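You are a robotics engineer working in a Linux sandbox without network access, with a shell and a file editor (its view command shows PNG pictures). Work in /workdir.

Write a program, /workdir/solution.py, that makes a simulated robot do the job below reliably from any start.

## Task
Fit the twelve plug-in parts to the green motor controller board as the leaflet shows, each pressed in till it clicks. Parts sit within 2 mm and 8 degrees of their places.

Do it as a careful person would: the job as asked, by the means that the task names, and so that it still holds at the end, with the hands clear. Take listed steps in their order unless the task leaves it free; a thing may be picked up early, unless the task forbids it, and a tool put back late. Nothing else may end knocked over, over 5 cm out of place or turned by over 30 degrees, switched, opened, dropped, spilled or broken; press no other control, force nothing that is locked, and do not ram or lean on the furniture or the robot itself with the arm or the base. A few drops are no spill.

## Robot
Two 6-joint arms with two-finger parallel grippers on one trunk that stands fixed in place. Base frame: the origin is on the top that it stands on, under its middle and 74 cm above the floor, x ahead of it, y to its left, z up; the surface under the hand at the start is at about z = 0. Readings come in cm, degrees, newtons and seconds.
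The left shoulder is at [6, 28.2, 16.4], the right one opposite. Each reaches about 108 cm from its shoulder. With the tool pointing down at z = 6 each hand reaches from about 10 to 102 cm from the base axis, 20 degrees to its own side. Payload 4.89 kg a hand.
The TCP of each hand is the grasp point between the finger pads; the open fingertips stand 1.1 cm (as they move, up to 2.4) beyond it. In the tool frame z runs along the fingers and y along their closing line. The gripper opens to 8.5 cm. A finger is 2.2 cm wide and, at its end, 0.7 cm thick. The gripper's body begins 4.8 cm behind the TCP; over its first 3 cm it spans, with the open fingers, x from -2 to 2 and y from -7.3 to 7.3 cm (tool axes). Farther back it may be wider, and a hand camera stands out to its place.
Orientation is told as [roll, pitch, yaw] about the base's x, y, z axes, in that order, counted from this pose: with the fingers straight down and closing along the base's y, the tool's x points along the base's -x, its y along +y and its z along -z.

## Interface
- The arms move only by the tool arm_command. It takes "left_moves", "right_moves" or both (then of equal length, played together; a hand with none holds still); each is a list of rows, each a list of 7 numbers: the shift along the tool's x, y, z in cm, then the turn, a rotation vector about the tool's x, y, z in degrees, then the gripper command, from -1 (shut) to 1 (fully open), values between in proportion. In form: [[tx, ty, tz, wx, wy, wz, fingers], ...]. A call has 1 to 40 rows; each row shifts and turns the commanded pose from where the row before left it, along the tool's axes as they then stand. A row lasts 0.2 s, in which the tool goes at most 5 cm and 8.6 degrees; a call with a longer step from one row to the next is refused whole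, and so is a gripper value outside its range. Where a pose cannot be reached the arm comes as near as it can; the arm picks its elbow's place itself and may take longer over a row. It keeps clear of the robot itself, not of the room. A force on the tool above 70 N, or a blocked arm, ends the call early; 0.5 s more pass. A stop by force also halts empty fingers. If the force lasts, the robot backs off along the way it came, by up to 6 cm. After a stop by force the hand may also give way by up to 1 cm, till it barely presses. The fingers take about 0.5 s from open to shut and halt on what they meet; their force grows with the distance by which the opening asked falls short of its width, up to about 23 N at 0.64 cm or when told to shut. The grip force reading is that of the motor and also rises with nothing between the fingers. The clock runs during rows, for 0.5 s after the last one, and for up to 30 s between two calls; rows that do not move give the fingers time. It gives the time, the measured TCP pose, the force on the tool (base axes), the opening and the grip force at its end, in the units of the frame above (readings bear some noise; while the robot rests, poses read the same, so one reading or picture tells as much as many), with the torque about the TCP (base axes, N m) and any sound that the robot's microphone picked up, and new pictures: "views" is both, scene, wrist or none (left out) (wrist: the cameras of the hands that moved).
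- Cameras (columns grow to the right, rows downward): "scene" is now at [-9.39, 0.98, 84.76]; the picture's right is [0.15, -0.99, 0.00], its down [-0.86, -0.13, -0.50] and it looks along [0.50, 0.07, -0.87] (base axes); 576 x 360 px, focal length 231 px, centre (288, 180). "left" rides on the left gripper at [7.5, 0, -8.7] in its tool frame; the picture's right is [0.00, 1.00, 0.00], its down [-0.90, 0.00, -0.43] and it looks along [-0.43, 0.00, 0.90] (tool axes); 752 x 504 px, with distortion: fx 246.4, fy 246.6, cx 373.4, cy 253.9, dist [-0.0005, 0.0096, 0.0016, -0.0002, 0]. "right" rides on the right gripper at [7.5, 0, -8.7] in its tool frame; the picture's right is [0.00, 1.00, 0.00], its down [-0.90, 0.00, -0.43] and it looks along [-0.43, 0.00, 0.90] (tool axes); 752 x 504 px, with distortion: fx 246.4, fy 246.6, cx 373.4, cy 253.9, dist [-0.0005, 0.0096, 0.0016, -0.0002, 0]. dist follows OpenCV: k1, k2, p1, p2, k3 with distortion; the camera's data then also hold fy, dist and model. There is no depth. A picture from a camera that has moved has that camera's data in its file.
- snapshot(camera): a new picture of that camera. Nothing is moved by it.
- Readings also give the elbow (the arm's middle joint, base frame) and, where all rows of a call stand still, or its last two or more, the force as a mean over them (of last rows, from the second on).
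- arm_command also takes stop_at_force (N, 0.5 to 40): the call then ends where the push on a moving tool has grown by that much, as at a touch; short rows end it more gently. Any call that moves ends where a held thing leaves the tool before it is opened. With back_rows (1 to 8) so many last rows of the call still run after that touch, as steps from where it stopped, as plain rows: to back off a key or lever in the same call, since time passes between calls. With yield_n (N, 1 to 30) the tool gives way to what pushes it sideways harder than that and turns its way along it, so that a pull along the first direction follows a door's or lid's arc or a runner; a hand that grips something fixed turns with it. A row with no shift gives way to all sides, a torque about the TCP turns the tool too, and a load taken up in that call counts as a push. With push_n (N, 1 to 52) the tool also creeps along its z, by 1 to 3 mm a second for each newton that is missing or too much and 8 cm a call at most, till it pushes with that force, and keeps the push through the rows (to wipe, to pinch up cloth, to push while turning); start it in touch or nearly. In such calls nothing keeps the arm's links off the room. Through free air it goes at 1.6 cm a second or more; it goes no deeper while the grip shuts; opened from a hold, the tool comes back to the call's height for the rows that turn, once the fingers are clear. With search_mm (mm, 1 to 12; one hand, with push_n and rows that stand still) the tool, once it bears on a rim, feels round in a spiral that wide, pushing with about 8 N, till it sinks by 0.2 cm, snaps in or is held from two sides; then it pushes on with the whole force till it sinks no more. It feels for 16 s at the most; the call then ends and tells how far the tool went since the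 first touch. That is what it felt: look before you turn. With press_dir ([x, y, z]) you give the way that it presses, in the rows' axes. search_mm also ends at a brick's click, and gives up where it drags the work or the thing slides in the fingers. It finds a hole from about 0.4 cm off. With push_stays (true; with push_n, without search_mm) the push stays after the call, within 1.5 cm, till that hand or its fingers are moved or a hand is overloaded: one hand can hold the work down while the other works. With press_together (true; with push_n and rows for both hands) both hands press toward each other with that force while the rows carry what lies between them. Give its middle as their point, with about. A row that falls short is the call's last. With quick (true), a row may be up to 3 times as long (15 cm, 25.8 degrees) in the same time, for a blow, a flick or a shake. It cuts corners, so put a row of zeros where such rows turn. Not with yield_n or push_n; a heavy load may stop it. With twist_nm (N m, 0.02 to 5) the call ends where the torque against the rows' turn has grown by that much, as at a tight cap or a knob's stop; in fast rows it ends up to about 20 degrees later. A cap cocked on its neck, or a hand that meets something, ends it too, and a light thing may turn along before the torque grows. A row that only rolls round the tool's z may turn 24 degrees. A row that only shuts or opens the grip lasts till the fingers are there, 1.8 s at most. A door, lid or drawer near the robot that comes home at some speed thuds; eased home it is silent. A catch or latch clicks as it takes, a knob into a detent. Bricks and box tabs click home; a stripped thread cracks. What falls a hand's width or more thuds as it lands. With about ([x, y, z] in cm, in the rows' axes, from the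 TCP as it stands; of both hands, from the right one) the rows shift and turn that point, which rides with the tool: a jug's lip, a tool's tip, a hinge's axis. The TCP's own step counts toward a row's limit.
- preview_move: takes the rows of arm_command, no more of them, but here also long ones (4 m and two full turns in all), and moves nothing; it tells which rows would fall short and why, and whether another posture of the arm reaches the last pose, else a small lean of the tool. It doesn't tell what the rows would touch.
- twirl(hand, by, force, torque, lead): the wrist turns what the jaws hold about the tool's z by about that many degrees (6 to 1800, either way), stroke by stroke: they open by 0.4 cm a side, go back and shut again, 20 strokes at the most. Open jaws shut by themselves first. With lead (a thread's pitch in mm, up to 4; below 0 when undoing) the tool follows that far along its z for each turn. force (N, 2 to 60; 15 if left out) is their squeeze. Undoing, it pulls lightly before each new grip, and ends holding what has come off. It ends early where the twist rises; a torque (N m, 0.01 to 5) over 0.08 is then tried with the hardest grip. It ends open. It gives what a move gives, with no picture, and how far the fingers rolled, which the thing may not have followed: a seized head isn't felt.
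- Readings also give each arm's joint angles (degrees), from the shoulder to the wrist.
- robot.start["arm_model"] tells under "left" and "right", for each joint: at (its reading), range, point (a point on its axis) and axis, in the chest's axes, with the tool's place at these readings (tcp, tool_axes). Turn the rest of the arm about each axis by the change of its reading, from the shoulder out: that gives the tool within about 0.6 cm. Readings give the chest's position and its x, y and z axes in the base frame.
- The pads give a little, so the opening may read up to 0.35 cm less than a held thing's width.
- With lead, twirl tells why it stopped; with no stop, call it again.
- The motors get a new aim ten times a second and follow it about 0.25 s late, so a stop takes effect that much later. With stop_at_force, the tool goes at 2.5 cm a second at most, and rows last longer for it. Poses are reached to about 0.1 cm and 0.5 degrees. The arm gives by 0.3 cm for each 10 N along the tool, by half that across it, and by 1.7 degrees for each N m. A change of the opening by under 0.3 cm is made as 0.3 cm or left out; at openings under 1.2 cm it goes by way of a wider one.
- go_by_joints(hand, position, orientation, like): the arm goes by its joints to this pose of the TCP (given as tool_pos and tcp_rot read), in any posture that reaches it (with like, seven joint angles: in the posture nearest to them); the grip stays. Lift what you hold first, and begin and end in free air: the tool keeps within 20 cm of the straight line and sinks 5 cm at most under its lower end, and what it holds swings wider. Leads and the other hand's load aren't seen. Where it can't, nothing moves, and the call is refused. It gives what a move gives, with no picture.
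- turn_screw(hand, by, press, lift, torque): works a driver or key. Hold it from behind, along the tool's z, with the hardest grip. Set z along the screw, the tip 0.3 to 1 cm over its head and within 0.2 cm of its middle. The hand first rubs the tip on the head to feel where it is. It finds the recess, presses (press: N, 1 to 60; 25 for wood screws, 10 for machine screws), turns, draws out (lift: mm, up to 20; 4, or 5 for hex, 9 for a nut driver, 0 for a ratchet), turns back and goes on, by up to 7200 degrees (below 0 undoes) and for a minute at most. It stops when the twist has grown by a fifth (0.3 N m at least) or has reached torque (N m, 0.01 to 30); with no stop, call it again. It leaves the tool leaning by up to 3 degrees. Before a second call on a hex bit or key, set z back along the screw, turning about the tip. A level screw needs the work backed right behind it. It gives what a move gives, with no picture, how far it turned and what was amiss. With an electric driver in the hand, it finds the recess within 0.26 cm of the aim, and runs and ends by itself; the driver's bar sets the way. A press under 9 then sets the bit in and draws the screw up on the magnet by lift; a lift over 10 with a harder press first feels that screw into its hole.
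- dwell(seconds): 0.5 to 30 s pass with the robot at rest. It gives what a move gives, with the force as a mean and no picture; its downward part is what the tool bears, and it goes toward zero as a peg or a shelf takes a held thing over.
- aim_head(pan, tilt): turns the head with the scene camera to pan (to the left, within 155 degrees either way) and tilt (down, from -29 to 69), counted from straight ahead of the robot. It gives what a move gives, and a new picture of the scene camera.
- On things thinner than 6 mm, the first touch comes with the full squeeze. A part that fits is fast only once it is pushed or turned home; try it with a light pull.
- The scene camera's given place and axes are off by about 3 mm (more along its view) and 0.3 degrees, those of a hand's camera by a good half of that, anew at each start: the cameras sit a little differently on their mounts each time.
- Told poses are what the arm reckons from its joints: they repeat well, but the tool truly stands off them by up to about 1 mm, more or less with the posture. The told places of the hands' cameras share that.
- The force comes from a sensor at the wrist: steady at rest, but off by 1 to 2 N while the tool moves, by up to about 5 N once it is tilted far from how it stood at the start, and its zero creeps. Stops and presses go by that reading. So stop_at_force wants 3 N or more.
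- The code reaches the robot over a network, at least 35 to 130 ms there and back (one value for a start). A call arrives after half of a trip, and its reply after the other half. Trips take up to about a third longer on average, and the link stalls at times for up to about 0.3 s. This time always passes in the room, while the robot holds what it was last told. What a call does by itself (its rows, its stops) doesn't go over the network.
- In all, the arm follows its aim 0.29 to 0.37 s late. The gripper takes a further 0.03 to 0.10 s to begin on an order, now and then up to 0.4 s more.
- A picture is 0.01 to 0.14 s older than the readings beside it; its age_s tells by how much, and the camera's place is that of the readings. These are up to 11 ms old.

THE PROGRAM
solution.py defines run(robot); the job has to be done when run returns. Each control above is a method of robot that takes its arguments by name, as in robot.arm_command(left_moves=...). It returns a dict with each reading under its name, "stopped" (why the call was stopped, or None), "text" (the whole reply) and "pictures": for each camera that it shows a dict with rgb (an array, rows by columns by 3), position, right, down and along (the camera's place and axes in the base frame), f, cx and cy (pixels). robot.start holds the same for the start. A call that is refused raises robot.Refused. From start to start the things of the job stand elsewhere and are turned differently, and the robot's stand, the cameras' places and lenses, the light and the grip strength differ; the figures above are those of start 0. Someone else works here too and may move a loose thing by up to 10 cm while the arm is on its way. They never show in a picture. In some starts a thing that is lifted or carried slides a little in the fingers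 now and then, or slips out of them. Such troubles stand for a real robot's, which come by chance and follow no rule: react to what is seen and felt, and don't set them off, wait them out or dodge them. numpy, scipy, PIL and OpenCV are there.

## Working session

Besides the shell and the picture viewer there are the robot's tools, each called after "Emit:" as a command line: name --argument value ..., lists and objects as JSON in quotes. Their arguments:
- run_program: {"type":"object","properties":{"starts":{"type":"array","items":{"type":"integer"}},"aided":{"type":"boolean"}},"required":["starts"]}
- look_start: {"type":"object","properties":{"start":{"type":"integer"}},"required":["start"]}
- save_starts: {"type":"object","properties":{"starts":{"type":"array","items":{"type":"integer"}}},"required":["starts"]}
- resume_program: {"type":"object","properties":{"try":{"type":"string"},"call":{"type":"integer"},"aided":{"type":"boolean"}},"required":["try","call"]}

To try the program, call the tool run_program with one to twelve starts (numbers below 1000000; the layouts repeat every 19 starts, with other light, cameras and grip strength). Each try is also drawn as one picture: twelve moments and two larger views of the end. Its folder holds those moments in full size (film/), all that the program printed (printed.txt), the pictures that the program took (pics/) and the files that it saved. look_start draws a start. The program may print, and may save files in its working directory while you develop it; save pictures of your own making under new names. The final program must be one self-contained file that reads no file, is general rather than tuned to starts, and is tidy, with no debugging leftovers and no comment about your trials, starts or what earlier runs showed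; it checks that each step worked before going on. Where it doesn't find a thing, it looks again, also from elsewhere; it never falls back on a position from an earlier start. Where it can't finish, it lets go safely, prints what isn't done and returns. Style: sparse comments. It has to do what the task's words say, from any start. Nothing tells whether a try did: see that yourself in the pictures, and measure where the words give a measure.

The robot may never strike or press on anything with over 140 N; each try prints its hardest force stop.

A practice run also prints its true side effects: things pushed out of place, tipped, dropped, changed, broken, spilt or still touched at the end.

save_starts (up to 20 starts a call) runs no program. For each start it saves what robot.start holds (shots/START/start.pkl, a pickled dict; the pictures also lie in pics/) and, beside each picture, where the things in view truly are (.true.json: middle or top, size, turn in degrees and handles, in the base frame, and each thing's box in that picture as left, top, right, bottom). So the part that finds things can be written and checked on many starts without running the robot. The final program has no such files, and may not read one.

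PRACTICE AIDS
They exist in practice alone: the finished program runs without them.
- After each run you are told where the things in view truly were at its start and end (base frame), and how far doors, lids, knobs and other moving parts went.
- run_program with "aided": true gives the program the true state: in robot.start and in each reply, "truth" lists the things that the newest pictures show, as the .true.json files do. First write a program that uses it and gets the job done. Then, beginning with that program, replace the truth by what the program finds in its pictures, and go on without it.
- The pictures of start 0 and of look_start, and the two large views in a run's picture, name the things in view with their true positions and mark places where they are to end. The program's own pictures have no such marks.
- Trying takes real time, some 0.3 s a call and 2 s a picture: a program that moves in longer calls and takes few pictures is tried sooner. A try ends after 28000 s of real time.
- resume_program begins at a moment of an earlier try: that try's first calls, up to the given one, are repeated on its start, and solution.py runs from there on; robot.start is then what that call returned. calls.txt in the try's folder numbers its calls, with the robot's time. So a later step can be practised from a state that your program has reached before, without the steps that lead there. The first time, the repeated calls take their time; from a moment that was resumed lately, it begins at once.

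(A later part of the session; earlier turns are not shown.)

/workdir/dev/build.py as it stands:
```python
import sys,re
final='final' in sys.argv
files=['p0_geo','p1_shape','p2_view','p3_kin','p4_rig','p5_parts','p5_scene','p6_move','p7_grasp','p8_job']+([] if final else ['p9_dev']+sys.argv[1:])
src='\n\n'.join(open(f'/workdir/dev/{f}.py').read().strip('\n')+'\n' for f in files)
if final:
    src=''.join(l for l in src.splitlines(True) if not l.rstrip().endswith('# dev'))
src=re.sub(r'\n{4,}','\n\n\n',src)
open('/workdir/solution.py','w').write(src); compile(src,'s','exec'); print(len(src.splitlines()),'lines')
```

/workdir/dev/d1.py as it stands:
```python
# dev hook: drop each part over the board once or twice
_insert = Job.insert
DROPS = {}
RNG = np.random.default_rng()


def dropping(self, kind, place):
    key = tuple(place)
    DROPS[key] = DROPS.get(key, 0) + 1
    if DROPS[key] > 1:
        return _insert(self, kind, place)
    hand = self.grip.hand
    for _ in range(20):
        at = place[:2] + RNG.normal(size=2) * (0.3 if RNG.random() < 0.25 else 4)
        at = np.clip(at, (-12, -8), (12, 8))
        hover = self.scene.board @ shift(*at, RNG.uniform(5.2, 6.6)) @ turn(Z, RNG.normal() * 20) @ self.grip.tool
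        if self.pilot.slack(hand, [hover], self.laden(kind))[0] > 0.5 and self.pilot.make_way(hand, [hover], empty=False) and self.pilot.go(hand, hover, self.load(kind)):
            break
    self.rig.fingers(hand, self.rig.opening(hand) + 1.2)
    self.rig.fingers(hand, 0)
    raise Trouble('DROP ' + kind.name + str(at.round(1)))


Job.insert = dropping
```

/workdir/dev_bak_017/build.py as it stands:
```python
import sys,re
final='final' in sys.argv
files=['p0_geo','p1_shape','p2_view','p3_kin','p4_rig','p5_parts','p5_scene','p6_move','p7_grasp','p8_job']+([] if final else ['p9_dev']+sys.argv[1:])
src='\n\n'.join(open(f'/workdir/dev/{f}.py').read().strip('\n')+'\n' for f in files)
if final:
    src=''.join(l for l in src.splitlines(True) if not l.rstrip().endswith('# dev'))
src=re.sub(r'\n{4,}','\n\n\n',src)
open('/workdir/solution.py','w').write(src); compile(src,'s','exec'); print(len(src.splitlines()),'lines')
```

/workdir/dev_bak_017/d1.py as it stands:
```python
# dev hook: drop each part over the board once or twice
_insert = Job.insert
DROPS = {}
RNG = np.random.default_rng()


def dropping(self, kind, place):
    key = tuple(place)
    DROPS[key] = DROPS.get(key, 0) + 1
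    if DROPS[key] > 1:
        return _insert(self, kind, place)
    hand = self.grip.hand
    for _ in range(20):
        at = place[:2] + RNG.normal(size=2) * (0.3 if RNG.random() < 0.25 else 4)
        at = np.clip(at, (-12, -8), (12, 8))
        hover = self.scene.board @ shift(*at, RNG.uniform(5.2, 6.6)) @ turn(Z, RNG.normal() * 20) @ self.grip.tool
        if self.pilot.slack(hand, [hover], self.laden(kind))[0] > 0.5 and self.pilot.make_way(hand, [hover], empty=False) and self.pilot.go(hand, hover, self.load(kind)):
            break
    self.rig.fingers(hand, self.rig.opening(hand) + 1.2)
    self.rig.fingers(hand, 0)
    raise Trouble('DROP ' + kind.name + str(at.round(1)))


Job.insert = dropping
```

Emit:
run_program --starts '[41,47,48,49]'

```text
start 41: the program ran to its end; ended at 4934 s after 3013 calls; force stops 0; side effects: none; picture: runs/023_start41/film.png
truly, at the start (base frame, cm): green terminal block middle [38.4, -15.7, 0.7], turned 20.0 degrees; orange terminal block middle [50.1, 11.3, 0.7], turned 25.0 degrees; grey terminal block middle [37.2, 50.4, 0.7], turned -136.0 degrees; pink fuse middle [32.8, 26.5, 0.7], turned -86.0 degrees; yellow fuse middle [50.4, -7.7, 0.7], turned -89.0 degrees; white relay middle [18.5, 13.6, 1.1], turned -43.0 degrees; white relay middle [27.2, -23.8, 1.1], turned 68.0 degrees; purple motor driver middle [48.5, -12.3, 1.1], turned 58.0 degrees; purple motor driver middle [19.6, 34.3, 1.1], turned -74.0 degrees; blue processor module middle [40.7, -27.9, 0.8], turned -32.0 degrees; red display module middle [18.3, -3.3, 0.9], turned -65.0 degrees; black knob middle [41.6, -8.8, 0.9], turned -149.0 degrees; leaflet middle [63.9, 10.0, 13.3], turned -90.0 degrees; orange grip cover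 middle [47.8, -57.0, 1.0], turned -93.0 degrees; green main board middle [47.8, -68.0, 0.4], turned -86.0 degrees
truly, at the end (base frame, cm): green terminal block middle [43.4, 17.8, 3.5], turned -90.0 degrees; orange terminal block middle [43.4, 13.0, 3.5], turned -90.0 degrees; grey terminal block middle [43.4, 9.0, 3.5], turned -90.0 degrees; pink fuse middle [43.4, 4.8, 3.5], turned 90.0 degrees; yellow fuse middle [43.4, 1.0, 3.5], turned 90.0 degrees; white relay middle [38.6, 1.0, 4.1], turned 91.0 degrees; white relay middle [38.6, 5.4, 4.1], turned 89.0 degrees; purple motor driver middle [38.6, 19.0, 3.5], turned -90.0 degrees; purple motor driver middle [38.6, 15.0, 3.5], turned -90.0 degrees; blue processor module middle [38.4, 10.4, 3.2], turned -91.0 degrees; red display module middle [33.2, 15.6, 3.3], turned -90.0 degrees; black knob middle [33.0, 6.6, 3.9], turned -166.0 degrees; teal lithium cell middle [28.8, -60.2, 1.3], turned -90.0 degrees; teal lithium cell middle [28.8, -55.8, 1.3], turned -90.0 degrees; cream cell rest middle [28.8, -58.0, 0.5], turned -90.0 degrees; white key board middle [36.8, -69.5, 1.3], turned -93.0 degrees
P green terminal block[-11.5  -1.6] | 809 !the left arm stopped: stopped in row 8 (left hand): the held thin | 856 !the left arm stopped: stopped in row 7 (left hand): the held thin | 1034 !DROP yellow fuse[9.5 5.8] | 1293 !DROP pink fuse[4.7 5.3] | 1494 !DROP processor module[ 0.6 -2.2] | 1746 !DROP motor driver[-1.6  3.5] | 1948 !DROP motor driver[1.1 2.4] | 1980 !touch 0.64 | 1985 !the motor driver did not come away | 2013 !the motor driver did not come away | 2159 !the right arm stopped: stopped in row 12 (right hand): the held  | 2353 !DROP relay[4.4 0.5] | 2539 !DROP relay[10.2 -4. ] | 2724 !DROP display module[-1.5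 -3.1] | 2885 !DROP knob[ 0.7 -5.9] | 3013 All twelve parts are fitted.

start 47: the program ran to its end; ended at 4124 s after 2585 calls; force stops 0; side effects: none; picture: runs/023_start47/film.png
truly, at the start (base frame, cm): green terminal block middle [44.5, 9.4, 0.7], turned 25.0 degrees; orange terminal block middle [21.2, 11.1, 0.7], turned -51.0 degrees; grey terminal block middle [42.7, -5.3, 0.7], turned -161.0 degrees; pink fuse middle [31.9, 25.1, 0.7], turned 150.0 degrees; yellow fuse middle [44.4, -29.5, 0.7], turned -72.0 degrees; white relay middle [37.5, 29.6, 1.1], turned 167.0 degrees; white relay middle [41.9, -19.5, 1.1], turned 17.0 degrees; purple motor driver middle [15.7, -13.3, 1.1], turned 133.0 degrees; purple motor driver middle [40.7, 34.7, 1.1], turned -168.0 degrees; blue processor module middle [30.5, -28.4, 0.8], turned 37.0 degrees; red display module middle [17.9, -4.3, 0.9], turned 76.0 degrees; black knob middle [31.1, -13.6, 0.9], turned 21.0 degrees; leaflet middle [58.1, 14.3, 13.3], turned -91.0 degrees
truly, at the end (base frame, cm): green terminal block middle [38.4, 12.8, 3.5], turned -89.0 degrees; orange terminal block middle [38.4, 8.0, 3.5], turned -90.0 degrees; grey terminal block middle [38.4, 4.0, 3.5], turned -90.0 degrees; pink fuse middle [38.4, -0.2, 3.5], turned 90.0 degrees; yellow fuse middle [38.4, -4.0, 3.5], turned -90.0 degrees; white relay middle [33.6, -4.0, 4.1], turned -90.0 degrees; white relay middle [33.6, 0.4, 4.1], turned 90.0 degrees; purple motor driver middle [33.6, 10.0, 3.5], turned -90.0 degrees; purple motor driver middle [33.6, 14.0, 3.5], turned -90.0 degrees; blue processor module middle [33.4, 5.4, 3.2], turned -90.0 degrees; red display module middle [28.2,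 10.6, 3.3], turned -90.0 degrees; black knob middle [28.0, 1.6, 3.9], turned -148.0 degrees; teal lithium cell middle [23.8, -60.8, 1.3], turned -90.0 degrees; teal lithium cell middle [23.8, -65.2, 1.3], turned -90.0 degrees; orange grip cover middle [42.8, -62.0, 1.0], turned -93.0 degrees; cream cell rest middle [23.8, -63.0, 0.5], turned -90.0 degrees
194 !DROP grey terminal block[0.8 5.7] | 410 !DROP orange terminal block[ 7.3 -0.6] | 652 !the left arm stopped: stopped in row 16 (left hand): the held thi | 829 !DROP yellow fuse[8.9 5.6] | 1046 !DROP pink fuse[4.7 0.1] | 1236 !DROP processor module[-5.8 -3.2] | 1387 !DROP motor driver[-7.4 -2.1] | 1570 !DROP motor driver[-5.5 -0.7] | 1863 !DROP relay[5.5 5.4] | 2005 !DROP relay[6.1 6.9] | 2151 !DROP display module[-11.6  -7.8] | 2186 !touch 0.8 | 2364 !DROP knob[ 2.9 -4.4] | 2585 All twelve parts are fitted.

start 48: the program ran to its end; ended at 4412 s after 2798 calls; force stops 0; side effects: none; picture: runs/023_start48/film.png
truly, at the start (base frame, cm): green terminal block middle [39.2, -28.5, 0.7], turned -130.0 degrees; orange terminal block middle [31.8, 22.2, 0.7], turned -143.0 degrees; grey terminal block middle [13.4, 24.8, 0.7], turned 136.0 degrees; pink fuse middle [22.2, 23.1, 0.7], turned -56.0 degrees; yellow fuse middle [16.0, -16.9, 0.7], turned -32.0 degrees; white relay middle [33.4, -14.0, 1.1], turned 44.0 degrees; white relay middle [2.0, -10.8, 1.1], turned 7.0 degrees; purple motor driver middle [33.0, -0.4, 1.1], turned -117.0 degrees; purple motor driver middle [42.6, 35.2, 1.1], turned -28.0 degrees; blue processor module middle [10.0, -18.7, 0.8], turned -114.0 degrees; red display module middle [19.9, 30.4, 0.9], turned 85.0 degrees; black knob middle [30.1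, -23.9, 0.9], turned 20.0 degrees; leaflet middle [49.5, 2.6, 13.3], turned -91.0 degrees; orange grip cover middle [32.8, -62.0, 1.0], turned -93.0 degrees
truly, at the end (base frame, cm): green terminal block middle [28.4, 12.8, 3.5], turned -90.0 degrees; orange terminal block middle [28.4, 8.0, 3.5], turned -90.0 degrees; grey terminal block middle [28.4, 4.0, 3.5], turned -90.0 degrees; pink fuse middle [28.4, -0.2, 3.5], turned 90.0 degrees; yellow fuse middle [28.4, -4.0, 3.5], turned 90.0 degrees; white relay middle [23.6, -4.0, 4.1], turned -90.0 degrees; white relay middle [23.6, 0.4, 4.1], turned -90.0 degrees; purple motor driver middle [23.6, 10.0, 3.5], turned -90.0 degrees; purple motor driver middle [23.6, 14.0, 3.5], turned -90.0 degrees; blue processor module middle [23.4, 5.4, 3.2], turned -90.0 degrees; red display module middle [18.2, 10.6, 3.3], turned -90.0 degrees; black knob middle [18.0, 1.6, 3.9], turned -17.0 degrees; orange grip cover middle [32.8, -62.0, 1.0], turned -93.0 degrees; green main board middle [32.8, -73.0, 0.4], turned -86.0 degrees; teal lithium cell middle [13.8, -60.8, 1.3], turned -90.0 degrees; white key board middle [21.8, -74.5, 1.3], turned -93.0 degrees
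168 !DROP grey terminal block[-1.8  5.1] | 425 !DROP orange terminal block[-3.1  6. ] | 457 !touch 0.63 | 692 !DROP green terminal block[-7.5  5.5] | 947 !DROP yellow fuse[8.6 5.3] | 1171 !DROP pink fuse[6.3 7.7] | 1398 !DROP processor module[0.1 0.3] | 1557 !DROP motor driver[-8.8  0.8] | 1710 !DROP motor driver[-12.    0.8] | 1951 !DROP relay[3.1 1.3] | 2221 !DROP relay[9.8 1. ] | 2403 !DROP display module[ 2.6 -7.5] | 2588 !DROP knob[ 5.  -7.6] | 2798 All twelve parts are fitted.

start 49: the program ran to its end; ended at 4568 s after 2917 calls; force stops 0; side effects: none; picture: runs/023_start49/film.png
truly, at the start (base frame, cm): green terminal block middle [12.4, -7.3, 0.7], turned -141.0 degrees; orange terminal block middle [45.8, 17.5, 0.7], turned -103.0 degrees; grey terminal block middle [37.5, 23.1, 0.7], turned 77.0 degrees; pink fuse middle [14.4, 1.4, 0.7], turned 32.0 degrees; yellow fuse middle [43.7, -8.2, 0.7], turned 174.0 degrees; white relay middle [29.0, 37.5, 1.1], turned -118.0 degrees; white relay middle [27.4, -26.3, 1.1], turned 97.0 degrees; purple motor driver middle [27.5, -17.8, 1.1], turned 109.0 degrees; purple motor driver middle [21.5, 31.3, 1.1], turned 41.0 degrees; blue processor module middle [41.3, -21.7, 0.8], turned 65.0 degrees; red display module middle [38.8, 37.1, 0.9], turned -165.0 degrees; black knob middle [28.2, -33.5, 0.9], turned -154.0 degrees; leaflet middle [58.9, 0.0, 13.3], turned -90.0 degrees; orange grip cover middle [42.8, -67.0, 1.0], turned -93.0 degrees; green main board middle [42.8, -78.0, 0.4], turned -86.0 degrees; teal lithium cell middle [23.8, -65.8, 1.3], turned -90.0 degrees
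truly, at the end (base frame, cm): green terminal block middle [38.4, 7.8, 3.5], turned -90.0 degrees; orange terminal block middle [38.4, 3.0, 3.5], turned -90.0 degrees; grey terminal block middle [38.4, -1.0, 3.5], turned -90.0 degrees; pink fuse middle [38.4, -5.2, 3.5], turned 90.0 degrees; yellow fuse middle [38.4, -9.0, 3.5], turned 90.0 degrees; white relay middle [33.6, -9.0, 4.1], turned 90.0 degrees; white relay middle [33.6, -4.6, 4.1], turned 90.0 degrees; purple motor driver middle [33.6, 5.0, 3.5], turned -90.0 degrees; purple motor driver middle [33.6, 9.0, 3.5], turned -90.0 degrees; blue processor module middle [33.4, 0.4, 3.2], turned -90.0 degrees; red display module middle [28.2, 5.6, 3.3], turned -90.0 degrees; black knob middle [28.0, -3.4, 3.9], turned 177.0 degrees; teal lithium cell middle [23.8, -65.8, 1.3], turned -90.0 degrees; orange grip cover middle [42.8, -67.0, 1.0], turned -93.0 degrees; teal lithium cell middle [23.8, -70.2, 1.3], turned -90.0 degrees; cream cell rest middle [23.8, -68.0, 0.5], turned -90.0 degrees
lock[0.5 8. ] | 421 !DROP orange terminal block[-3.   5.3] | 707 !DROP green terminal block[-8.2  8. ] | 1005 !DROP yellow fuse[ 8.4 -3.9] | 1235 !DROP pink fuse[4.3 3. ] | 1430 !DROP processor module[1.8 0.3] | 1461 !touch 0.6 | 1584 !DROP motor driver[-8.4 -1.3] | 1618 !the fingers met something on the way down | 1646 !the fingers met something on the way down | 1674 !the fingers met something on the way down | 1702 !the fingers met something on the way down | 1858 !DROP motor driver[-4.7  1.7] | 1889 !touch 0.7 | 2131 !DROP relay[2.6 3.6] | 2163 !touch 0.56 | 2377 !DROP relay[10.7  6.5] | 2594 !DROP display module[-5.5  7.7] | 2787 !DROP knob[ 4.  -5.6] | 2917 All twelve parts are fitted.
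```

```bash
cd /workdir/dev; rm -rf ../dev_bak_023; mkdir ../dev_bak_023; cp p*.py build.py d1.py ../dev_bak_023/; python build.py final; python lint.py | grep "unused\|^line"; cd ..; grep -n "print(\|open(\|dev\b\|keep(\|pickle\|truth\|imwrite" solution.py; sed -n 1,30p solution.py; grep -n "#" solution.py | cut -c1-170; python -c "import solution"; awk 'length>120' solution.py | wc -l
```

```text
1942 lines
1932:            print(f'While surveying the table, {trouble}.')
1934:        print('Nothing is fitted.')
1942:    print('Not fitted: ' + ', '.join(left) if left else 'All twelve parts are fitted.')
"""Fits the twelve plug-in parts to the motor controller board, in the leaflet's order.

Lengths are in cm, angles in degrees, poses are 4x4 matrices in the base frame.
"""
import contextlib
import copy
import functools
import itertools
import math
from collections import namedtuple

import cv2
import numpy as np
from scipy import ndimage
from scipy.spatial import ConvexHull
from scipy.spatial.transform import Rotation

# ---------------------------------------------------------------- poses

X, Y, Z = np.eye(3)
HANDS = ('left', 'right')
DOWN = np.diag([-1.0, 1.0, -1.0, 1.0])


def unit(v):
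    return v / np.maximum(np.linalg.norm(v, axis=-1, keepdims=True), 1e-9)


def shift(x=0.0, y=0.0, z=0.0):
    T = np.eye(4)
18:# ---------------------------------------------------------------- poses
88:# ---------------------------------------------------------------- solid models
171:# ---------------------------------------------------------------- pictures
316:# ---------------------------------------------------------------- colours
318:# Colours are log(R/G) and log(B/G), counted from those of the mat nearby. NEUTRAL is where grey lies then.
369:# ---------------------------------------------------------------- the arms' geometry
527:# ---------------------------------------------------------------- the robot
660:# ---------------------------------------------------------------- the board and its parts
760:# ---------------------------------------------------------------- finding a part's pose
762:# support: the share of the edges that are met. margin: by how much the score beats that of any unlike pose.
913:# ---------------------------------------------------------------- what is known of the table
1121:# ---------------------------------------------------------------- getting about
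1271:# ---------------------------------------------------------------- grips and places
1274:# tool: its pose in the part's frame. up: the part's direction that is to point up when it is put down; None: fit it.
1489:# ---------------------------------------------------------------- the job
1512:    # ---- getting to know the table
1581:    # ---- finding a part
1644:    # ---- holding a part
1762:    # ---- mishaps
1815:    # ---- fitting a part
0
```

Emit:
run_program --starts '[50,51,52,53,54,55,56,57,58,59,60,61]'

```text
start 50: the program ran to its end; ended at 1917 s after 1126 calls; force stops 0; side effects: none; picture: runs/024_start50/film.png
truly, at the start (base frame, cm): green terminal block middle [27.9, -33.8, 0.7], turned -7.0 degrees; orange terminal block middle [22.7, 20.5, 0.7], turned 52.0 degrees; grey terminal block middle [27.1, 15.4, 0.7], turned 30.0 degrees; pink fuse middle [35.3, 13.6, 0.7], turned -139.0 degrees; yellow fuse middle [10.3, -22.3, 0.7], turned -78.0 degrees; white relay middle [6.9, 26.3, 1.1], turned 161.0 degrees; white relay middle [12.6, -13.0, 1.1], turned 124.0 degrees; purple motor driver middle [24.3, -29.3, 1.1], turned -97.0 degrees; purple motor driver middle [12.9, 17.9, 1.1], turned 136.0 degrees; blue processor module middle [13.3, -6.2, 0.8], turned -47.0 degrees; red display module middle [42.4, 33.8, 0.9], turned -17.0 degrees; black knob middle [17.2, 0.8, 0.9], turned -46.0 degrees; leaflet middle [52.8, -7.4, 13.3], turned -92.0 degrees; orange grip cover middle [42.8, -72.0, 1.0], turned -93.0 degrees; green main board middle [42.8, -83.0, 0.4], turned -86.0 degrees; teal lithium cell middle [23.8, -70.8, 1.3], turned -90.0 degrees
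truly, at the end (base frame, cm): green terminal block middle [38.4, 2.8, 3.5], turned -90.0 degrees; orange terminal block middle [38.4, -2.0, 3.5], turned -89.0 degrees; grey terminal block middle [38.4, -6.0, 3.5], turned -90.0 degrees; pink fuse middle [38.4, -10.2, 3.5], turned 90.0 degrees; yellow fuse middle [38.4, -14.0, 3.5], turned 90.0 degrees; white relay middle [33.6, -14.0, 4.1], turned -90.0 degrees; white relay middle [33.6, -9.6, 4.1], turned 90.0 degrees; purple motor driver middle [33.6, 4.0, 3.5], turned -90.0 degrees; purple motor driver middle [33.6, 0.0, 3.5], turned -90.0 degrees; blue processor module middle [33.4, -4.6, 3.2], turned -90.0 degrees; red display module middle [28.2, 0.6, 3.3], turned -90.0 degrees; black knob middle [28.0, -8.4, 3.9], turned -59.0 degrees; leaflet middle [52.8, -7.4, 13.3], turned -92.0 degrees
truly, parts that move: brown mailer right lid wing turns from 90 (shut) to 0 (open) degrees: 0 at the start, 0 to 0 on the way, 0 at the end; brown mailer right inner wall turns from 90 (shut) to 0 (open) degrees: -0 at the start, -0 to -0 on the way, -0 at the end
All twelve parts are fitted.

start 51: the program ran to its end; ended at 1837 s after 1141 calls; force stops 0; side effects: none; picture: runs/024_start51/film.png
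truly, at the start (base frame, cm): green terminal block middle [40.1, -11.7, 0.7], turned 24.0 degrees; orange terminal block middle [41.0, 30.9, 0.7], turned -31.0 degrees; grey terminal block middle [23.6, 23.1, 0.7], turned 82.0 degrees; pink fuse middle [26.5, 17.8, 0.7], turned 150.0 degrees; yellow fuse middle [16.7, -25.9, 0.7], turned -112.0 degrees; white relay middle [28.9, 39.3, 1.1], turned -176.0 degrees; white relay middle [27.4, -35.1, 1.1], turned 18.0 degrees; purple motor driver middle [10.5, -4.0, 1.1], turned 97.0 degrees; purple motor driver middle [39.3, 20.7, 1.1], turned -88.0 degrees; blue processor module middle [38.2, -37.4, 0.8], turned -102.0 degrees; red display module middle [13.7, 18.5, 0.9], turned 172.0 degrees; black knob middle [11.5, -18.3, 0.9], turned -64.0 degrees; leaflet middle [53.9, 0.0, 13.3], turned -90.0 degrees; orange grip cover middle [37.8, -67.0, 1.0], turned -93.0 degrees; green main board middle [37.8, -78.0, 0.4], turned -86.0 degrees
truly, at the end (base frame, cm): green terminal block middle [33.4, 7.8, 3.5], turned -90.0 degrees; orange terminal block middle [33.4, 3.0, 3.5], turned -90.0 degrees; grey terminal block middle [33.4, -1.0, 3.5], turned -90.0 degrees; pink fuse middle [33.4, -5.2, 3.5], turned 90.0 degrees; yellow fuse middle [33.4, -9.0, 3.5], turned 90.0 degrees; white relay middle [28.6, -9.0, 4.1], turned 90.0 degrees; white relay middle [28.6, -4.6, 4.1], turned -91.0 degrees; purple motor driver middle [28.6, 5.0, 3.5], turned -90.0 degrees; purple motor driver middle [28.6, 9.0, 3.5], turned -90.0 degrees; blue processor module middle [28.4, 0.4, 3.2], turned -90.0 degrees; red display module middle [23.2, 5.6, 3.3], turned -91.0 degrees; black knob middle [23.0, -3.4, 3.9], turned -66.0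 degrees; orange grip cover middle [37.8, -67.0, 1.0], turned -93.0 degrees; teal lithium cell middle [18.8, -65.8, 1.3], turned -90.0 degrees; teal lithium cell middle [18.8, -70.2, 1.3], turned -90.0 degrees; cream cell rest middle [18.8, -68.0, 0.5], turned -90.0 degrees
All twelve parts are fitted.

start 52: the program ran to its end; ended at 1980 s after 1239 calls; force stops 0; side effects: none; picture: runs/024_start52/film.png
truly, at the start (base frame, cm): green terminal block middle [20.3, -10.7, 0.7], turned -127.0 degrees; orange terminal block middle [17.7, 8.4, 0.7], turned 16.0 degrees; grey terminal block middle [47.9, 10.1, 0.7], turned 94.0 degrees; pink fuse middle [46.4, 30.0, 0.7], turned 155.0 degrees; yellow fuse middle [48.0, -28.9, 0.7], turned 79.0 degrees; white relay middle [19.9, 33.4, 1.1], turned -58.0 degrees; white relay middle [30.0, -32.9, 1.1], turned 109.0 degrees; purple motor driver middle [50.3, 15.5, 1.1], turned -168.0 degrees; purple motor driver middle [47.5, 21.0, 1.1], turned 83.0 degrees; blue processor module middle [20.6, 2.7, 0.8], turned -16.0 degrees; red display module middle [17.0, 23.8, 0.9], turned 30.0 degrees; black knob middle [46.1, -21.8, 0.9], turned -163.0 degrees; leaflet middle [63.8, -4.2, 13.3], turned -89.0 degrees; orange grip cover middle [47.8, -67.0, 1.0], turned -93.0 degrees
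truly, at the end (base frame, cm): green terminal block middle [43.4, 7.8, 3.5], turned -90.0 degrees; orange terminal block middle [43.4, 3.0, 3.5], turned -90.0 degrees; grey terminal block middle [43.4, -1.0, 3.5], turned -90.0 degrees; pink fuse middle [43.4, -5.2, 3.5], turned 90.0 degrees; yellow fuse middle [43.4, -9.0, 3.5], turned -90.0 degrees; white relay middle [38.6, -4.6, 4.1], turned -90.0 degrees; white relay middle [38.6, -9.0, 4.1], turned -90.0 degrees; purple motor driver middle [38.6, 9.0, 3.5], turned -90.0 degrees; purple motor driver middle [38.6, 5.0, 3.5], turned -90.0 degrees; blue processor module middle [38.4, 0.4, 3.2], turned -90.0 degrees; red display module middle [33.2, 5.6, 3.3], turned -90.0 degrees; black knob middle [33.0, -3.4, 3.9], turned -151.0 degrees; teal lithium cell middle [28.8, -65.8, 1.3], turned -90.0 degrees; teal lithium cell middle [28.8, -70.2, 1.3], turned -90.0 degrees; cream cell rest middle [28.8, -68.0, 0.5], turned -90.0 degrees; orange grip cover middle [47.8, -67.0, 1.0], turned -93.0 degrees
All twelve parts are fitted.

start 53: the program ran to its end; ended at 1790 s after 1084 calls; force stops 0; side effects: none; picture: runs/024_start53/film.png
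truly, at the start (base frame, cm): green terminal block middle [40.8, -20.3, 0.7], turned 28.0 degrees; orange terminal block middle [35.6, 37.7, 0.7], turned 103.0 degrees; grey terminal block middle [25.1, 21.3, 0.7], turned -76.0 degrees; pink fuse middle [47.4, 28.5, 0.7], turned -99.0 degrees; yellow fuse middle [8.9, -8.2, 0.7], turned -141.0 degrees; white relay middle [13.3, 17.2, 1.1], turned 11.0 degrees; white relay middle [11.2, -14.2, 1.1], turned 162.0 degrees; purple motor driver middle [10.6, -0.4, 1.1], turned 106.0 degrees; purple motor driver middle [19.0, 29.2, 1.1], turned 30.0 degrees; blue processor module middle [28.6, -27.8, 0.8], turned 140.0 degrees; red display module middle [13.4, 8.0, 0.9], turned -119.0 degrees; black knob middle [40.2, -13.6, 0.9], turned -143.0 degrees; leaflet middle [58.0, -1.8, 13.3], turned -90.0 degrees; orange grip cover middle [42.8, -62.0, 1.0], turned -93.0 degrees
truly, at the end (base frame, cm): green terminal block middle [38.4, 12.8, 3.5], turned -89.0 degrees; orange terminal block middle [38.4, 8.0, 3.5], turned -90.0 degrees; grey terminal block middle [38.4, 4.0, 3.5], turned -90.0 degrees; pink fuse middle [38.4, -0.2, 3.5], turned 90.0 degrees; yellow fuse middle [38.4, -4.0, 3.5], turned 90.0 degrees; white relay middle [33.6, 0.4, 4.1], turned 90.0 degrees; white relay middle [33.6, -4.0, 4.1], turned 90.0 degrees; purple motor driver middle [33.6, 10.0, 3.5], turned -90.0 degrees; purple motor driver middle [33.6, 14.0, 3.5], turned -89.0 degrees; blue processor module middle [33.4, 5.4, 3.2], turned -90.0 degrees; red display module middle [28.2, 10.6, 3.3], turned -90.0 degrees; black knob middle [28.0, 1.6, 3.9], turned -135.0 degrees; teal lithium cell middle [23.8, -60.8, 1.3], turned -90.0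 degrees; teal lithium cell middle [23.8, -65.2, 1.3], turned -90.0 degrees; orange grip cover middle [42.8, -62.0, 1.0], turned -93.0 degrees; cream cell rest middle [23.8, -63.0, 0.5], turned -90.0 degrees
truly, parts that move: brown mailer right inner wall turns from 90 (shut) to 0 (open) degrees: -0 at the start, -0 to -0 on the way, -0 at the end; brown mailer right front ear turns from 90 (shut) to 0 (open) degrees: -0 at the start, -0 to -0 on the way, -0 at the end
All twelve parts are fitted.

start 54: the program ran to its end; ended at 1774 s after 1083 calls; force stops 0; side effects: none; picture: runs/024_start54/film.png
truly, at the start (base frame, cm): green terminal block middle [30.8, -22.3, 0.7], turned 13.0 degrees; orange terminal block middle [25.4, 23.9, 0.7], turned -65.0 degrees; grey terminal block middle [39.2, 19.8, 0.7], turned -5.0 degrees; pink fuse middle [31.0, 23.1, 0.7], turned -30.0 degrees; yellow fuse middle [37.0, -16.2, 0.7], turned -93.0 degrees; white relay middle [13.8, 23.6, 1.1], turned -5.0 degrees; white relay middle [42.5, -21.1, 1.1], turned 90.0 degrees; purple motor driver middle [48.2, 9.7, 1.1], turned -48.0 degrees; purple motor driver middle [33.9, 30.2, 1.1], turned 118.0 degrees; red display module middle [20.8, -0.2, 0.9], turned -166.0 degrees; black knob middle [50.6, -25.1, 0.9], turned -77.0 degrees; leaflet middle [63.3, 9.6, 13.3], turned -92.0 degrees; orange grip cover middle [47.8, -67.0, 1.0], turned -93.0 degrees
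truly, at the end (base frame, cm): green terminal block middle [43.4, 7.8, 3.5], turned -90.0 degrees; orange terminal block middle [43.4, 3.0, 3.5], turned -89.0 degrees; grey terminal block middle [43.4, -1.0, 3.5], turned -90.0 degrees; pink fuse middle [43.4, -5.2, 3.5], turned -90.0 degrees; yellow fuse middle [43.4, -9.0, 3.5], turned 90.0 degrees; white relay middle [38.6, -9.0, 4.1], turned 90.0 degrees; white relay middle [38.6, -4.6, 4.1], turned 91.0 degrees; purple motor driver middle [38.6, 5.0, 3.5], turned -90.0 degrees; purple motor driver middle [38.6, 9.0, 3.5], turned -90.0 degrees; blue processor module middle [38.4, 0.4, 3.2], turned -90.0 degrees; red display module middle [33.2, 5.6, 3.3], turned -89.0 degrees; black knob middle [33.0, -3.4, 3.9], turned -77.0 degrees; teal lithium cell middle [28.8, -65.8, 1.3], turned -90.0 degrees; teal lithium cell middle [28.8, -70.2, 1.3], turned -90.0 degrees; cream cell rest middle [28.8, -68.0, 0.5], turned -90.0 degrees; orange grip cover middle [47.8, -67.0, 1.0], turned -93.0 degrees
All twelve parts are fitted.

start 55: the program ran to its end; ended at 2022 s after 1200 calls; force stops 0; side effects: none; picture: runs/024_start55/film.png
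truly, at the start (base frame, cm): green terminal block middle [22.9, 9.0, 0.7], turned 15.0 degrees; orange terminal block middle [49.4, 33.4, 0.7], turned -46.0 degrees; grey terminal block middle [48.4, 26.1, 0.7], turned -101.0 degrees; pink fuse middle [36.0, 26.8, 0.7], turned -116.0 degrees; yellow fuse middle [44.8, -15.2, 0.7], turned -75.0 degrees; white relay middle [14.6, 10.8, 1.1], turned 131.0 degrees; white relay middle [30.8, -15.7, 1.1], turned 154.0 degrees; purple motor driver middle [22.3, 18.5, 1.1], turned -103.0 degrees; purple motor driver middle [43.2, 27.4, 1.1], turned 74.0 degrees; blue processor module middle [49.1, -22.1, 0.8], turned 172.0 degrees; red display module middle [19.3, 25.4, 0.9], turned 175.0 degrees; black knob middle [40.2, -8.5, 0.9], turned -64.0 degrees; leaflet middle [64.2, 7.6, 13.3], turned -89.0 degrees
truly, at the end (base frame, cm): green terminal block middle [43.4, 17.8, 3.5], turned -90.0 degrees; orange terminal block middle [43.4, 13.0, 3.5], turned -90.0 degrees; grey terminal block middle [43.4, 9.0, 3.5], turned -90.0 degrees; pink fuse middle [43.4, 4.8, 3.5], turned 90.0 degrees; yellow fuse middle [43.4, 1.0, 3.5], turned -90.0 degrees; white relay middle [38.6, 1.0, 4.1], turned 89.0 degrees; white relay middle [38.6, 5.4, 4.1], turned -90.0 degrees; purple motor driver middle [38.6, 15.0, 3.5], turned -90.0 degrees; purple motor driver middle [38.6, 19.0, 3.5], turned -90.0 degrees; blue processor module middle [38.4, 10.4, 3.2], turned -90.0 degrees; red display module middle [33.2, 15.6, 3.3], turned -89.0 degrees; black knob middle [33.0, 6.6, 3.9], turned -74.0 degrees; teal lithium cell middle [28.8, -60.2, 1.3], turned -90.0 degrees; teal lithium cell middle [28.8, -55.8, 1.3], turned -90.0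 degrees; cream cell rest middle [28.8, -58.0, 0.5], turned -90.0 degrees; white key board middle [36.8, -69.5, 1.3], turned -93.0 degrees
All twelve parts are fitted.

start 56: the program ran to its end; ended at 1814 s after 1114 calls; force stops 0; side effects: none; picture: runs/024_start56/film.png
truly, at the start (base frame, cm): green terminal block middle [45.9, -11.6, 0.7], turned -178.0 degrees; orange terminal block middle [50.0, 27.4, 0.7], turned -11.0 degrees; grey terminal block middle [50.1, 12.9, 0.7], turned 110.0 degrees; pink fuse middle [29.5, 27.2, 0.7], turned 158.0 degrees; yellow fuse middle [40.6, -9.6, 0.7], turned 111.0 degrees; white relay middle [19.0, 7.8, 1.1], turned 53.0 degrees; white relay middle [25.0, -8.1, 1.1], turned 130.0 degrees; purple motor driver middle [21.5, 16.7, 1.1], turned 126.0 degrees; purple motor driver middle [25.2, 4.3, 1.1], turned -26.0 degrees; blue processor module middle [24.3, -20.2, 0.8], turned 164.0 degrees; red display module middle [55.8, 35.6, 0.9], turned -7.0 degrees; black knob middle [52.5, -15.5, 0.9], turned -176.0 degrees; leaflet middle [64.6, 10.3, 13.3], turned -90.0 degrees
truly, at the end (base frame, cm): green terminal block middle [43.4, 17.8, 3.5], turned -89.0 degrees; orange terminal block middle [43.4, 13.0, 3.5], turned -90.0 degrees; grey terminal block middle [43.4, 9.0, 3.5], turned -90.0 degrees; pink fuse middle [43.4, 4.8, 3.5], turned 90.0 degrees; yellow fuse middle [43.4, 1.0, 3.5], turned -90.0 degrees; white relay middle [38.6, 1.0, 4.1], turned 89.0 degrees; white relay middle [38.6, 5.4, 4.1], turned -90.0 degrees; purple motor driver middle [38.6, 19.0, 3.5], turned -90.0 degrees; purple motor driver middle [38.6, 15.0, 3.5], turned -90.0 degrees; blue processor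 module middle [38.4, 10.4, 3.2], turned -90.0 degrees; red display module middle [33.2, 15.6, 3.3], turned -90.0 degrees; black knob middle [33.0, 6.6, 3.9], turned 165.0 degrees; teal lithium cell middle [28.8, -60.2, 1.3], turned -90.0 degrees; teal lithium cell middle [28.8, -55.8, 1.3], turned -90.0 degrees; cream cell rest middle [28.8, -58.0, 0.5], turned -90.0 degrees; white key board middle [36.8, -69.5, 1.3], turned -93.0 degrees
All twelve parts are fitted.

start 57: the program ran to its end; ended at 1857 s after 1137 calls; force stops 0; side effects: none; picture: runs/024_start57/film.png
truly, at the start (base frame, cm): green terminal block middle [50.9, 3.6, 0.7], turned 44.0 degrees; orange terminal block middle [44.2, 28.6, 0.7], turned -98.0 degrees; white relay middle [48.3, 19.9, 1.1], turned -148.0 degrees; white relay middle [24.3, -6.0, 1.1], turned 97.0 degrees; purple motor driver middle [20.2, -22.4, 1.1], turned 134.0 degrees; purple motor driver middle [23.4, 35.5, 1.1], turned 108.0 degrees; blue processor module middle [47.0, -33.9, 0.8], turned 17.0 degrees; red display module middle [35.8, 24.9, 0.9], turned 78.0 degrees; black knob middle [25.7, -28.1, 0.9], turned 109.0 degrees; leaflet middle [64.5, 3.2, 13.3], turned -91.0 degrees; orange grip cover middle [47.8, -67.0, 1.0], turned -93.0 degrees
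truly, at the end (base frame, cm): green terminal block middle [43.4, 7.8, 3.5], turned -90.0 degrees; orange terminal block middle [43.4, 3.0, 3.5], turned -90.0 degrees; grey terminal block middle [43.4, -1.0, 3.5], turned -90.0 degrees; pink fuse middle [43.4, -5.2, 3.5], turned -90.0 degrees; yellow fuse middle [43.4, -9.0, 3.5], turned -90.0 degrees; white relay middle [38.6, -4.6, 4.1], turned 90.0 degrees; white relay middle [38.6, -9.0, 4.1], turned -90.0 degrees; purple motor driver middle [38.6, 5.0, 3.5], turned -90.0 degrees; purple motor driver middle [38.6, 9.0, 3.5], turned -90.0 degrees; blue processor module middle [38.4, 0.4, 3.2], turned -91.0 degrees; red display module middle [33.2, 5.6, 3.3], turned -90.0 degrees; black knob middle [33.0, -3.4, 3.9], turned 105.0 degrees; teal lithium cell middle [28.8, -65.8, 1.3], turned -90.0 degrees; teal lithium cell middle [28.8, -70.2, 1.3], turned -90.0 degrees; cream cell rest middle [28.8, -68.0, 0.5], turned -90.0 degrees; orange grip cover middle [47.8, -67.0, 1.0], turned -93.0 degrees
All twelve parts are fitted.

start 58: the program ran to its end; ended at 1876 s after 1131 calls; force stops 0; side effects: none; picture: runs/024_start58/film.png
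truly, at the start (base frame, cm): green terminal block middle [15.4, -33.9, 0.7], turned 105.0 degrees; orange terminal block middle [19.8, 17.2, 0.7], turned 1.0 degrees; grey terminal block middle [24.1, 31.4, 0.7], turned -47.0 degrees; pink fuse middle [34.9, -4.4, 0.7], turned -165.0 degrees; yellow fuse middle [36.2, -44.0, 0.7], turned -56.0 degrees; white relay middle [38.4, 22.8, 1.1], turned 173.0 degrees; white relay middle [4.9, -14.1, 1.1], turned 14.0 degrees; purple motor driver middle [34.6, -32.9, 1.1], turned 150.0 degrees; purple motor driver middle [30.1, 8.4, 1.1], turned -29.0 degrees; blue processor module middle [24.6, -35.8, 0.8], turned -50.0 degrees; red display module middle [8.5, 7.3, 0.9], turned 161.0 degrees; black knob middle [-0.8, -27.2, 0.9], turned -113.0 degrees; leaflet middle [49.8, -16.2, 13.3], turned -91.0 degrees; orange grip cover middle [32.8, -77.0, 1.0], turned -93.0 degrees; green main board middle [32.8, -88.0, 0.4], turned -86.0 degrees
truly, at the end (base frame, cm): green terminal block middle [28.4, -2.2, 3.5], turned -90.0 degrees; orange terminal block middle [28.4, -7.0, 3.5], turned -90.0 degrees; grey terminal block middle [28.4, -11.0, 3.5], turned -90.0 degrees; pink fuse middle [28.4, -15.2, 3.5], turned 90.0 degrees; yellow fuse middle [28.4, -19.0, 3.5], turned -90.0 degrees; white relay middle [23.6, -19.0, 4.1], turned 90.0 degrees; white relay middle [23.6, -14.6, 4.1], turned 90.0 degrees; purple motor driver middle [23.6, -1.0, 3.5], turned -90.0 degrees; purple motor driver middle [23.6, -5.0, 3.5], turned -90.0 degrees; blue processor module middle [23.4, -9.6, 3.2], turned -90.0 degrees; red display module middle [18.2, -4.4, 3.3], turned -90.0 degrees; black knob middle [18.0, -13.4, 3.9], turned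 -105.0 degrees; teal lithium cell middle [13.8, -75.8, 1.3], turned -90.0 degrees; teal lithium cell middle [13.8, -80.2, 1.3], turned -90.0 degrees; cream cell rest middle [13.8, -78.0, 0.5], turned -90.0 degrees
All twelve parts are fitted.

start 59: the program ran to its end; ended at 1845 s after 1133 calls; force stops 0; side effects: none; picture: runs/024_start59/film.png
truly, at the start (base frame, cm): green terminal block middle [51.1, 14.7, 0.7], turned 58.0 degrees; orange terminal block middle [35.2, 24.8, 0.7], turned 122.0 degrees; grey terminal block middle [21.5, 7.6, 0.7], turned 68.0 degrees; pink fuse middle [44.9, 37.3, 0.7], turned 91.0 degrees; yellow fuse middle [24.2, 12.3, 0.7], turned -108.0 degrees; white relay middle [39.1, 39.5, 1.1], turned -19.0 degrees; white relay middle [50.3, -8.6, 1.1], turned -101.0 degrees; purple motor driver middle [28.4, -18.6, 1.1], turned 84.0 degrees; purple motor driver middle [40.0, 26.4, 1.1], turned -39.0 degrees; blue processor module middle [41.1, -19.5, 0.8], turned -14.0 degrees; red display module middle [55.3, 38.3, 0.9], turned -124.0 degrees; black knob middle [40.3, -26.9, 0.9], turned 175.0 degrees; leaflet middle [64.7, 4.5, 13.3], turned -91.0 degrees
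truly, at the end (base frame, cm): green terminal block middle [43.4, 12.8, 3.5], turned -90.0 degrees; orange terminal block middle [43.4, 8.0, 3.5], turned -90.0 degrees; grey terminal block middle [43.4, 4.0, 3.5], turned -90.0 degrees; pink fuse middle [43.4, -0.2, 3.5], turned 90.0 degrees; yellow fuse middle [43.4, -4.0, 3.5], turned 90.0 degrees; white relay middle [38.6, 0.4, 4.1], turned -90.0 degrees; white relay middle [38.6, -4.0, 4.1], turned 90.0 degrees; purple motor driver middle [38.6, 10.0, 3.5], turned -90.0 degrees; purple motor driver middle [38.6, 14.0, 3.5], turned -90.0 degrees; blue processor module middle [38.4, 5.4, 3.2], turned -90.0 degrees; red display module middle [33.2, 10.6, 3.3], turned -90.0 degrees; black knob middle [33.0, 1.6, 3.9], turned 166.0 degrees; teal lithium cell middle [28.8, -60.8, 1.3], turned -90.0 degrees; teal lithium cell middle [28.8, -65.2, 1.3], turned -90.0 degrees; cream cell rest middle [28.8, -63.0, 0.5], turned -90.0 degrees; orange grip cover middle [47.8, -62.0, 1.0], turned -93.0 degrees
All twelve parts are fitted.

start 60: the program ran to its end; ended at 1841 s after 1091 calls; force stops 0; side effects: none; picture: runs/024_start60/film.png
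truly, at the start (base frame, cm): green terminal block middle [38.4, -15.7, 0.7], turned 20.0 degrees; orange terminal block middle [50.1, 11.3, 0.7], turned 25.0 degrees; grey terminal block middle [37.2, 50.4, 0.7], turned -136.0 degrees; pink fuse middle [32.8, 26.5, 0.7], turned -86.0 degrees; yellow fuse middle [50.4, -7.7, 0.7], turned -89.0 degrees; white relay middle [18.5, 13.6, 1.1], turned -43.0 degrees; white relay middle [27.2, -23.8, 1.1], turned 68.0 degrees; purple motor driver middle [48.6, -12.3, 1.1], turned 58.0 degrees; purple motor driver middle [19.6, 34.3, 1.1], turned -74.0 degrees; blue processor module middle [40.7, -27.9, 0.8], turned -32.0 degrees; red display module middle [18.3, -3.3, 0.9], turned -65.0 degrees; black knob middle [41.6, -8.8, 0.9], turned -149.0 degrees; leaflet middle [63.9, 10.0, 13.3], turned -90.0 degrees; orange grip cover middle [47.8, -57.0, 1.0], turned -93.0 degrees; green main board middle [47.8, -68.0, 0.4], turned -86.0 degrees
truly, at the end (base frame, cm): green terminal block middle [43.4, 17.8, 3.5], turned -89.0 degrees; orange terminal block middle [43.4, 13.0, 3.5], turned -90.0 degrees; grey terminal block middle [43.4, 9.0, 3.5], turned -90.0 degrees; pink fuse middle [43.4, 4.8, 3.5], turned 90.0 degrees; yellow fuse middle [43.4, 1.0, 3.5], turned 90.0 degrees; white relay middle [38.6, 5.4, 4.1], turned 90.0 degrees; white relay middle [38.6, 1.0, 4.1], turned -90.0 degrees; purple motor driver middle [38.6, 15.0, 3.5], turned -90.0 degrees; purple motor driver middle [38.6, 19.0, 3.5], turned -90.0 degrees; blue processor module middle [38.4, 10.4, 3.2], turned -90.0 degrees; red display module middle [33.2, 15.6, 3.3], turned -90.0 degrees; black knob middle [33.0, 6.6, 3.9], turned -154.0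 degrees; teal lithium cell middle [28.8, -60.2, 1.3], turned -90.0 degrees; teal lithium cell middle [28.8, -55.8, 1.3], turned -90.0 degrees; cream cell rest middle [28.8, -58.0, 0.5], turned -90.0 degrees; white key board middle [36.8, -69.5, 1.3], turned -93.0 degrees
All twelve parts are fitted.

start 61: the program ran to its end; ended at 2114 s after 1236 calls; force stops 0; side effects: none; picture: runs/024_start61/film.png
truly, at the start (base frame, cm): green terminal block middle [43.8, -2.6, 0.7], turned -64.0 degrees; orange terminal block middle [26.1, 28.7, 0.7], turned -67.0 degrees; grey terminal block middle [41.5, 26.8, 0.7], turned 115.0 degrees; yellow fuse middle [45.8, -27.5, 0.7], turned 20.0 degrees; white relay middle [20.0, 8.8, 1.1], turned 136.0 degrees; white relay middle [16.1, 1.8, 1.1], turned 98.0 degrees; purple motor driver middle [14.2, -30.5, 1.1], turned 175.0 degrees; purple motor driver middle [19.4, 17.4, 1.1], turned 92.0 degrees; blue processor module middle [18.6, -18.9, 0.8], turned -37.0 degrees; red display module middle [9.6, 21.9, 0.9], turned 3.0 degrees; black knob middle [26.3, -13.8, 0.9], turned 133.0 degrees; leaflet middle [58.5, 6.9, 13.3], turned -94.0 degrees
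truly, at the end (base frame, cm): green terminal block middle [38.4, 12.8, 3.5], turned -90.0 degrees; orange terminal block middle [38.4, 8.0, 3.5], turned -90.0 degrees; grey terminal block middle [38.4, 4.0, 3.5], turned -90.0 degrees; pink fuse middle [38.4, -0.2, 3.5], turned -90.0 degrees; white relay middle [33.6, 0.4, 4.1], turned 91.0 degrees; white relay middle [33.6, -4.0, 4.1], turned 90.0 degrees; purple motor driver middle [33.6, 10.0, 3.5], turned -90.0 degrees; purple motor driver middle [33.6, 14.0, 3.5], turned -90.0 degrees; blue processor module middle [33.4, 5.4, 3.2], turned -90.0 degrees; red display module middle [28.2, 10.6, 3.3], turned -91.0 degrees; black knob middle [28.0, 1.6, 3.9], turned 145.0 degrees; teal lithium cell middle [23.8, -60.8, 1.3], turned -90.0 degrees; teal lithium cell middle [23.8, -65.2, 1.3], turned -90.0 degrees; orange grip cover middle [42.8, -62.0, 1.0], turned -93.0 degrees; cream cell rest middle [23.8, -63.0, 0.5], turned -90.0 degrees; white key board middle [31.8, -74.5, 1.3], turned -93.0 degrees
All twelve parts are fitted.
```

```bash
cd /workdir; ls runs/024_start61; ls runs/024_start61/pics | tail -8; python - <<'E'
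import glob,cv2,numpy as np
ims=[]
for r in ('024_start61','022_start42'):
    fs=sorted(glob.glob(f'/workdir/runs/{r}/pics/*.png'),key=lambda f:int(f.split('/')[-1].split('_')[0]))
    fs=[f for f in fs if 'scene' not in f]
    ims.append(np.hstack([cv2.imread(f) for f in fs[-4:-2]]))
cv2.imwrite('pics/a.png',np.vstack(ims))
E
awk '{print $4}' runs/024_start61/calls.txt | sort | uniq -c; grep -c . runs/024_start61/calls.txt; grep -v "s \(arm_command\|dwell\|snapshot\|preview_move\)$" runs/024_start*/calls.txt | head
```

```text
calls.txt
film
film.png
pics
printed.txt
solution.py
974_left.json
974_left.png
981_left.json
981_left.png
988_left.json
988_left.png
993_left.json
993_left.png
    527 arm_command
    272 dwell
    231 preview_move
    206 snapshot
1236
```

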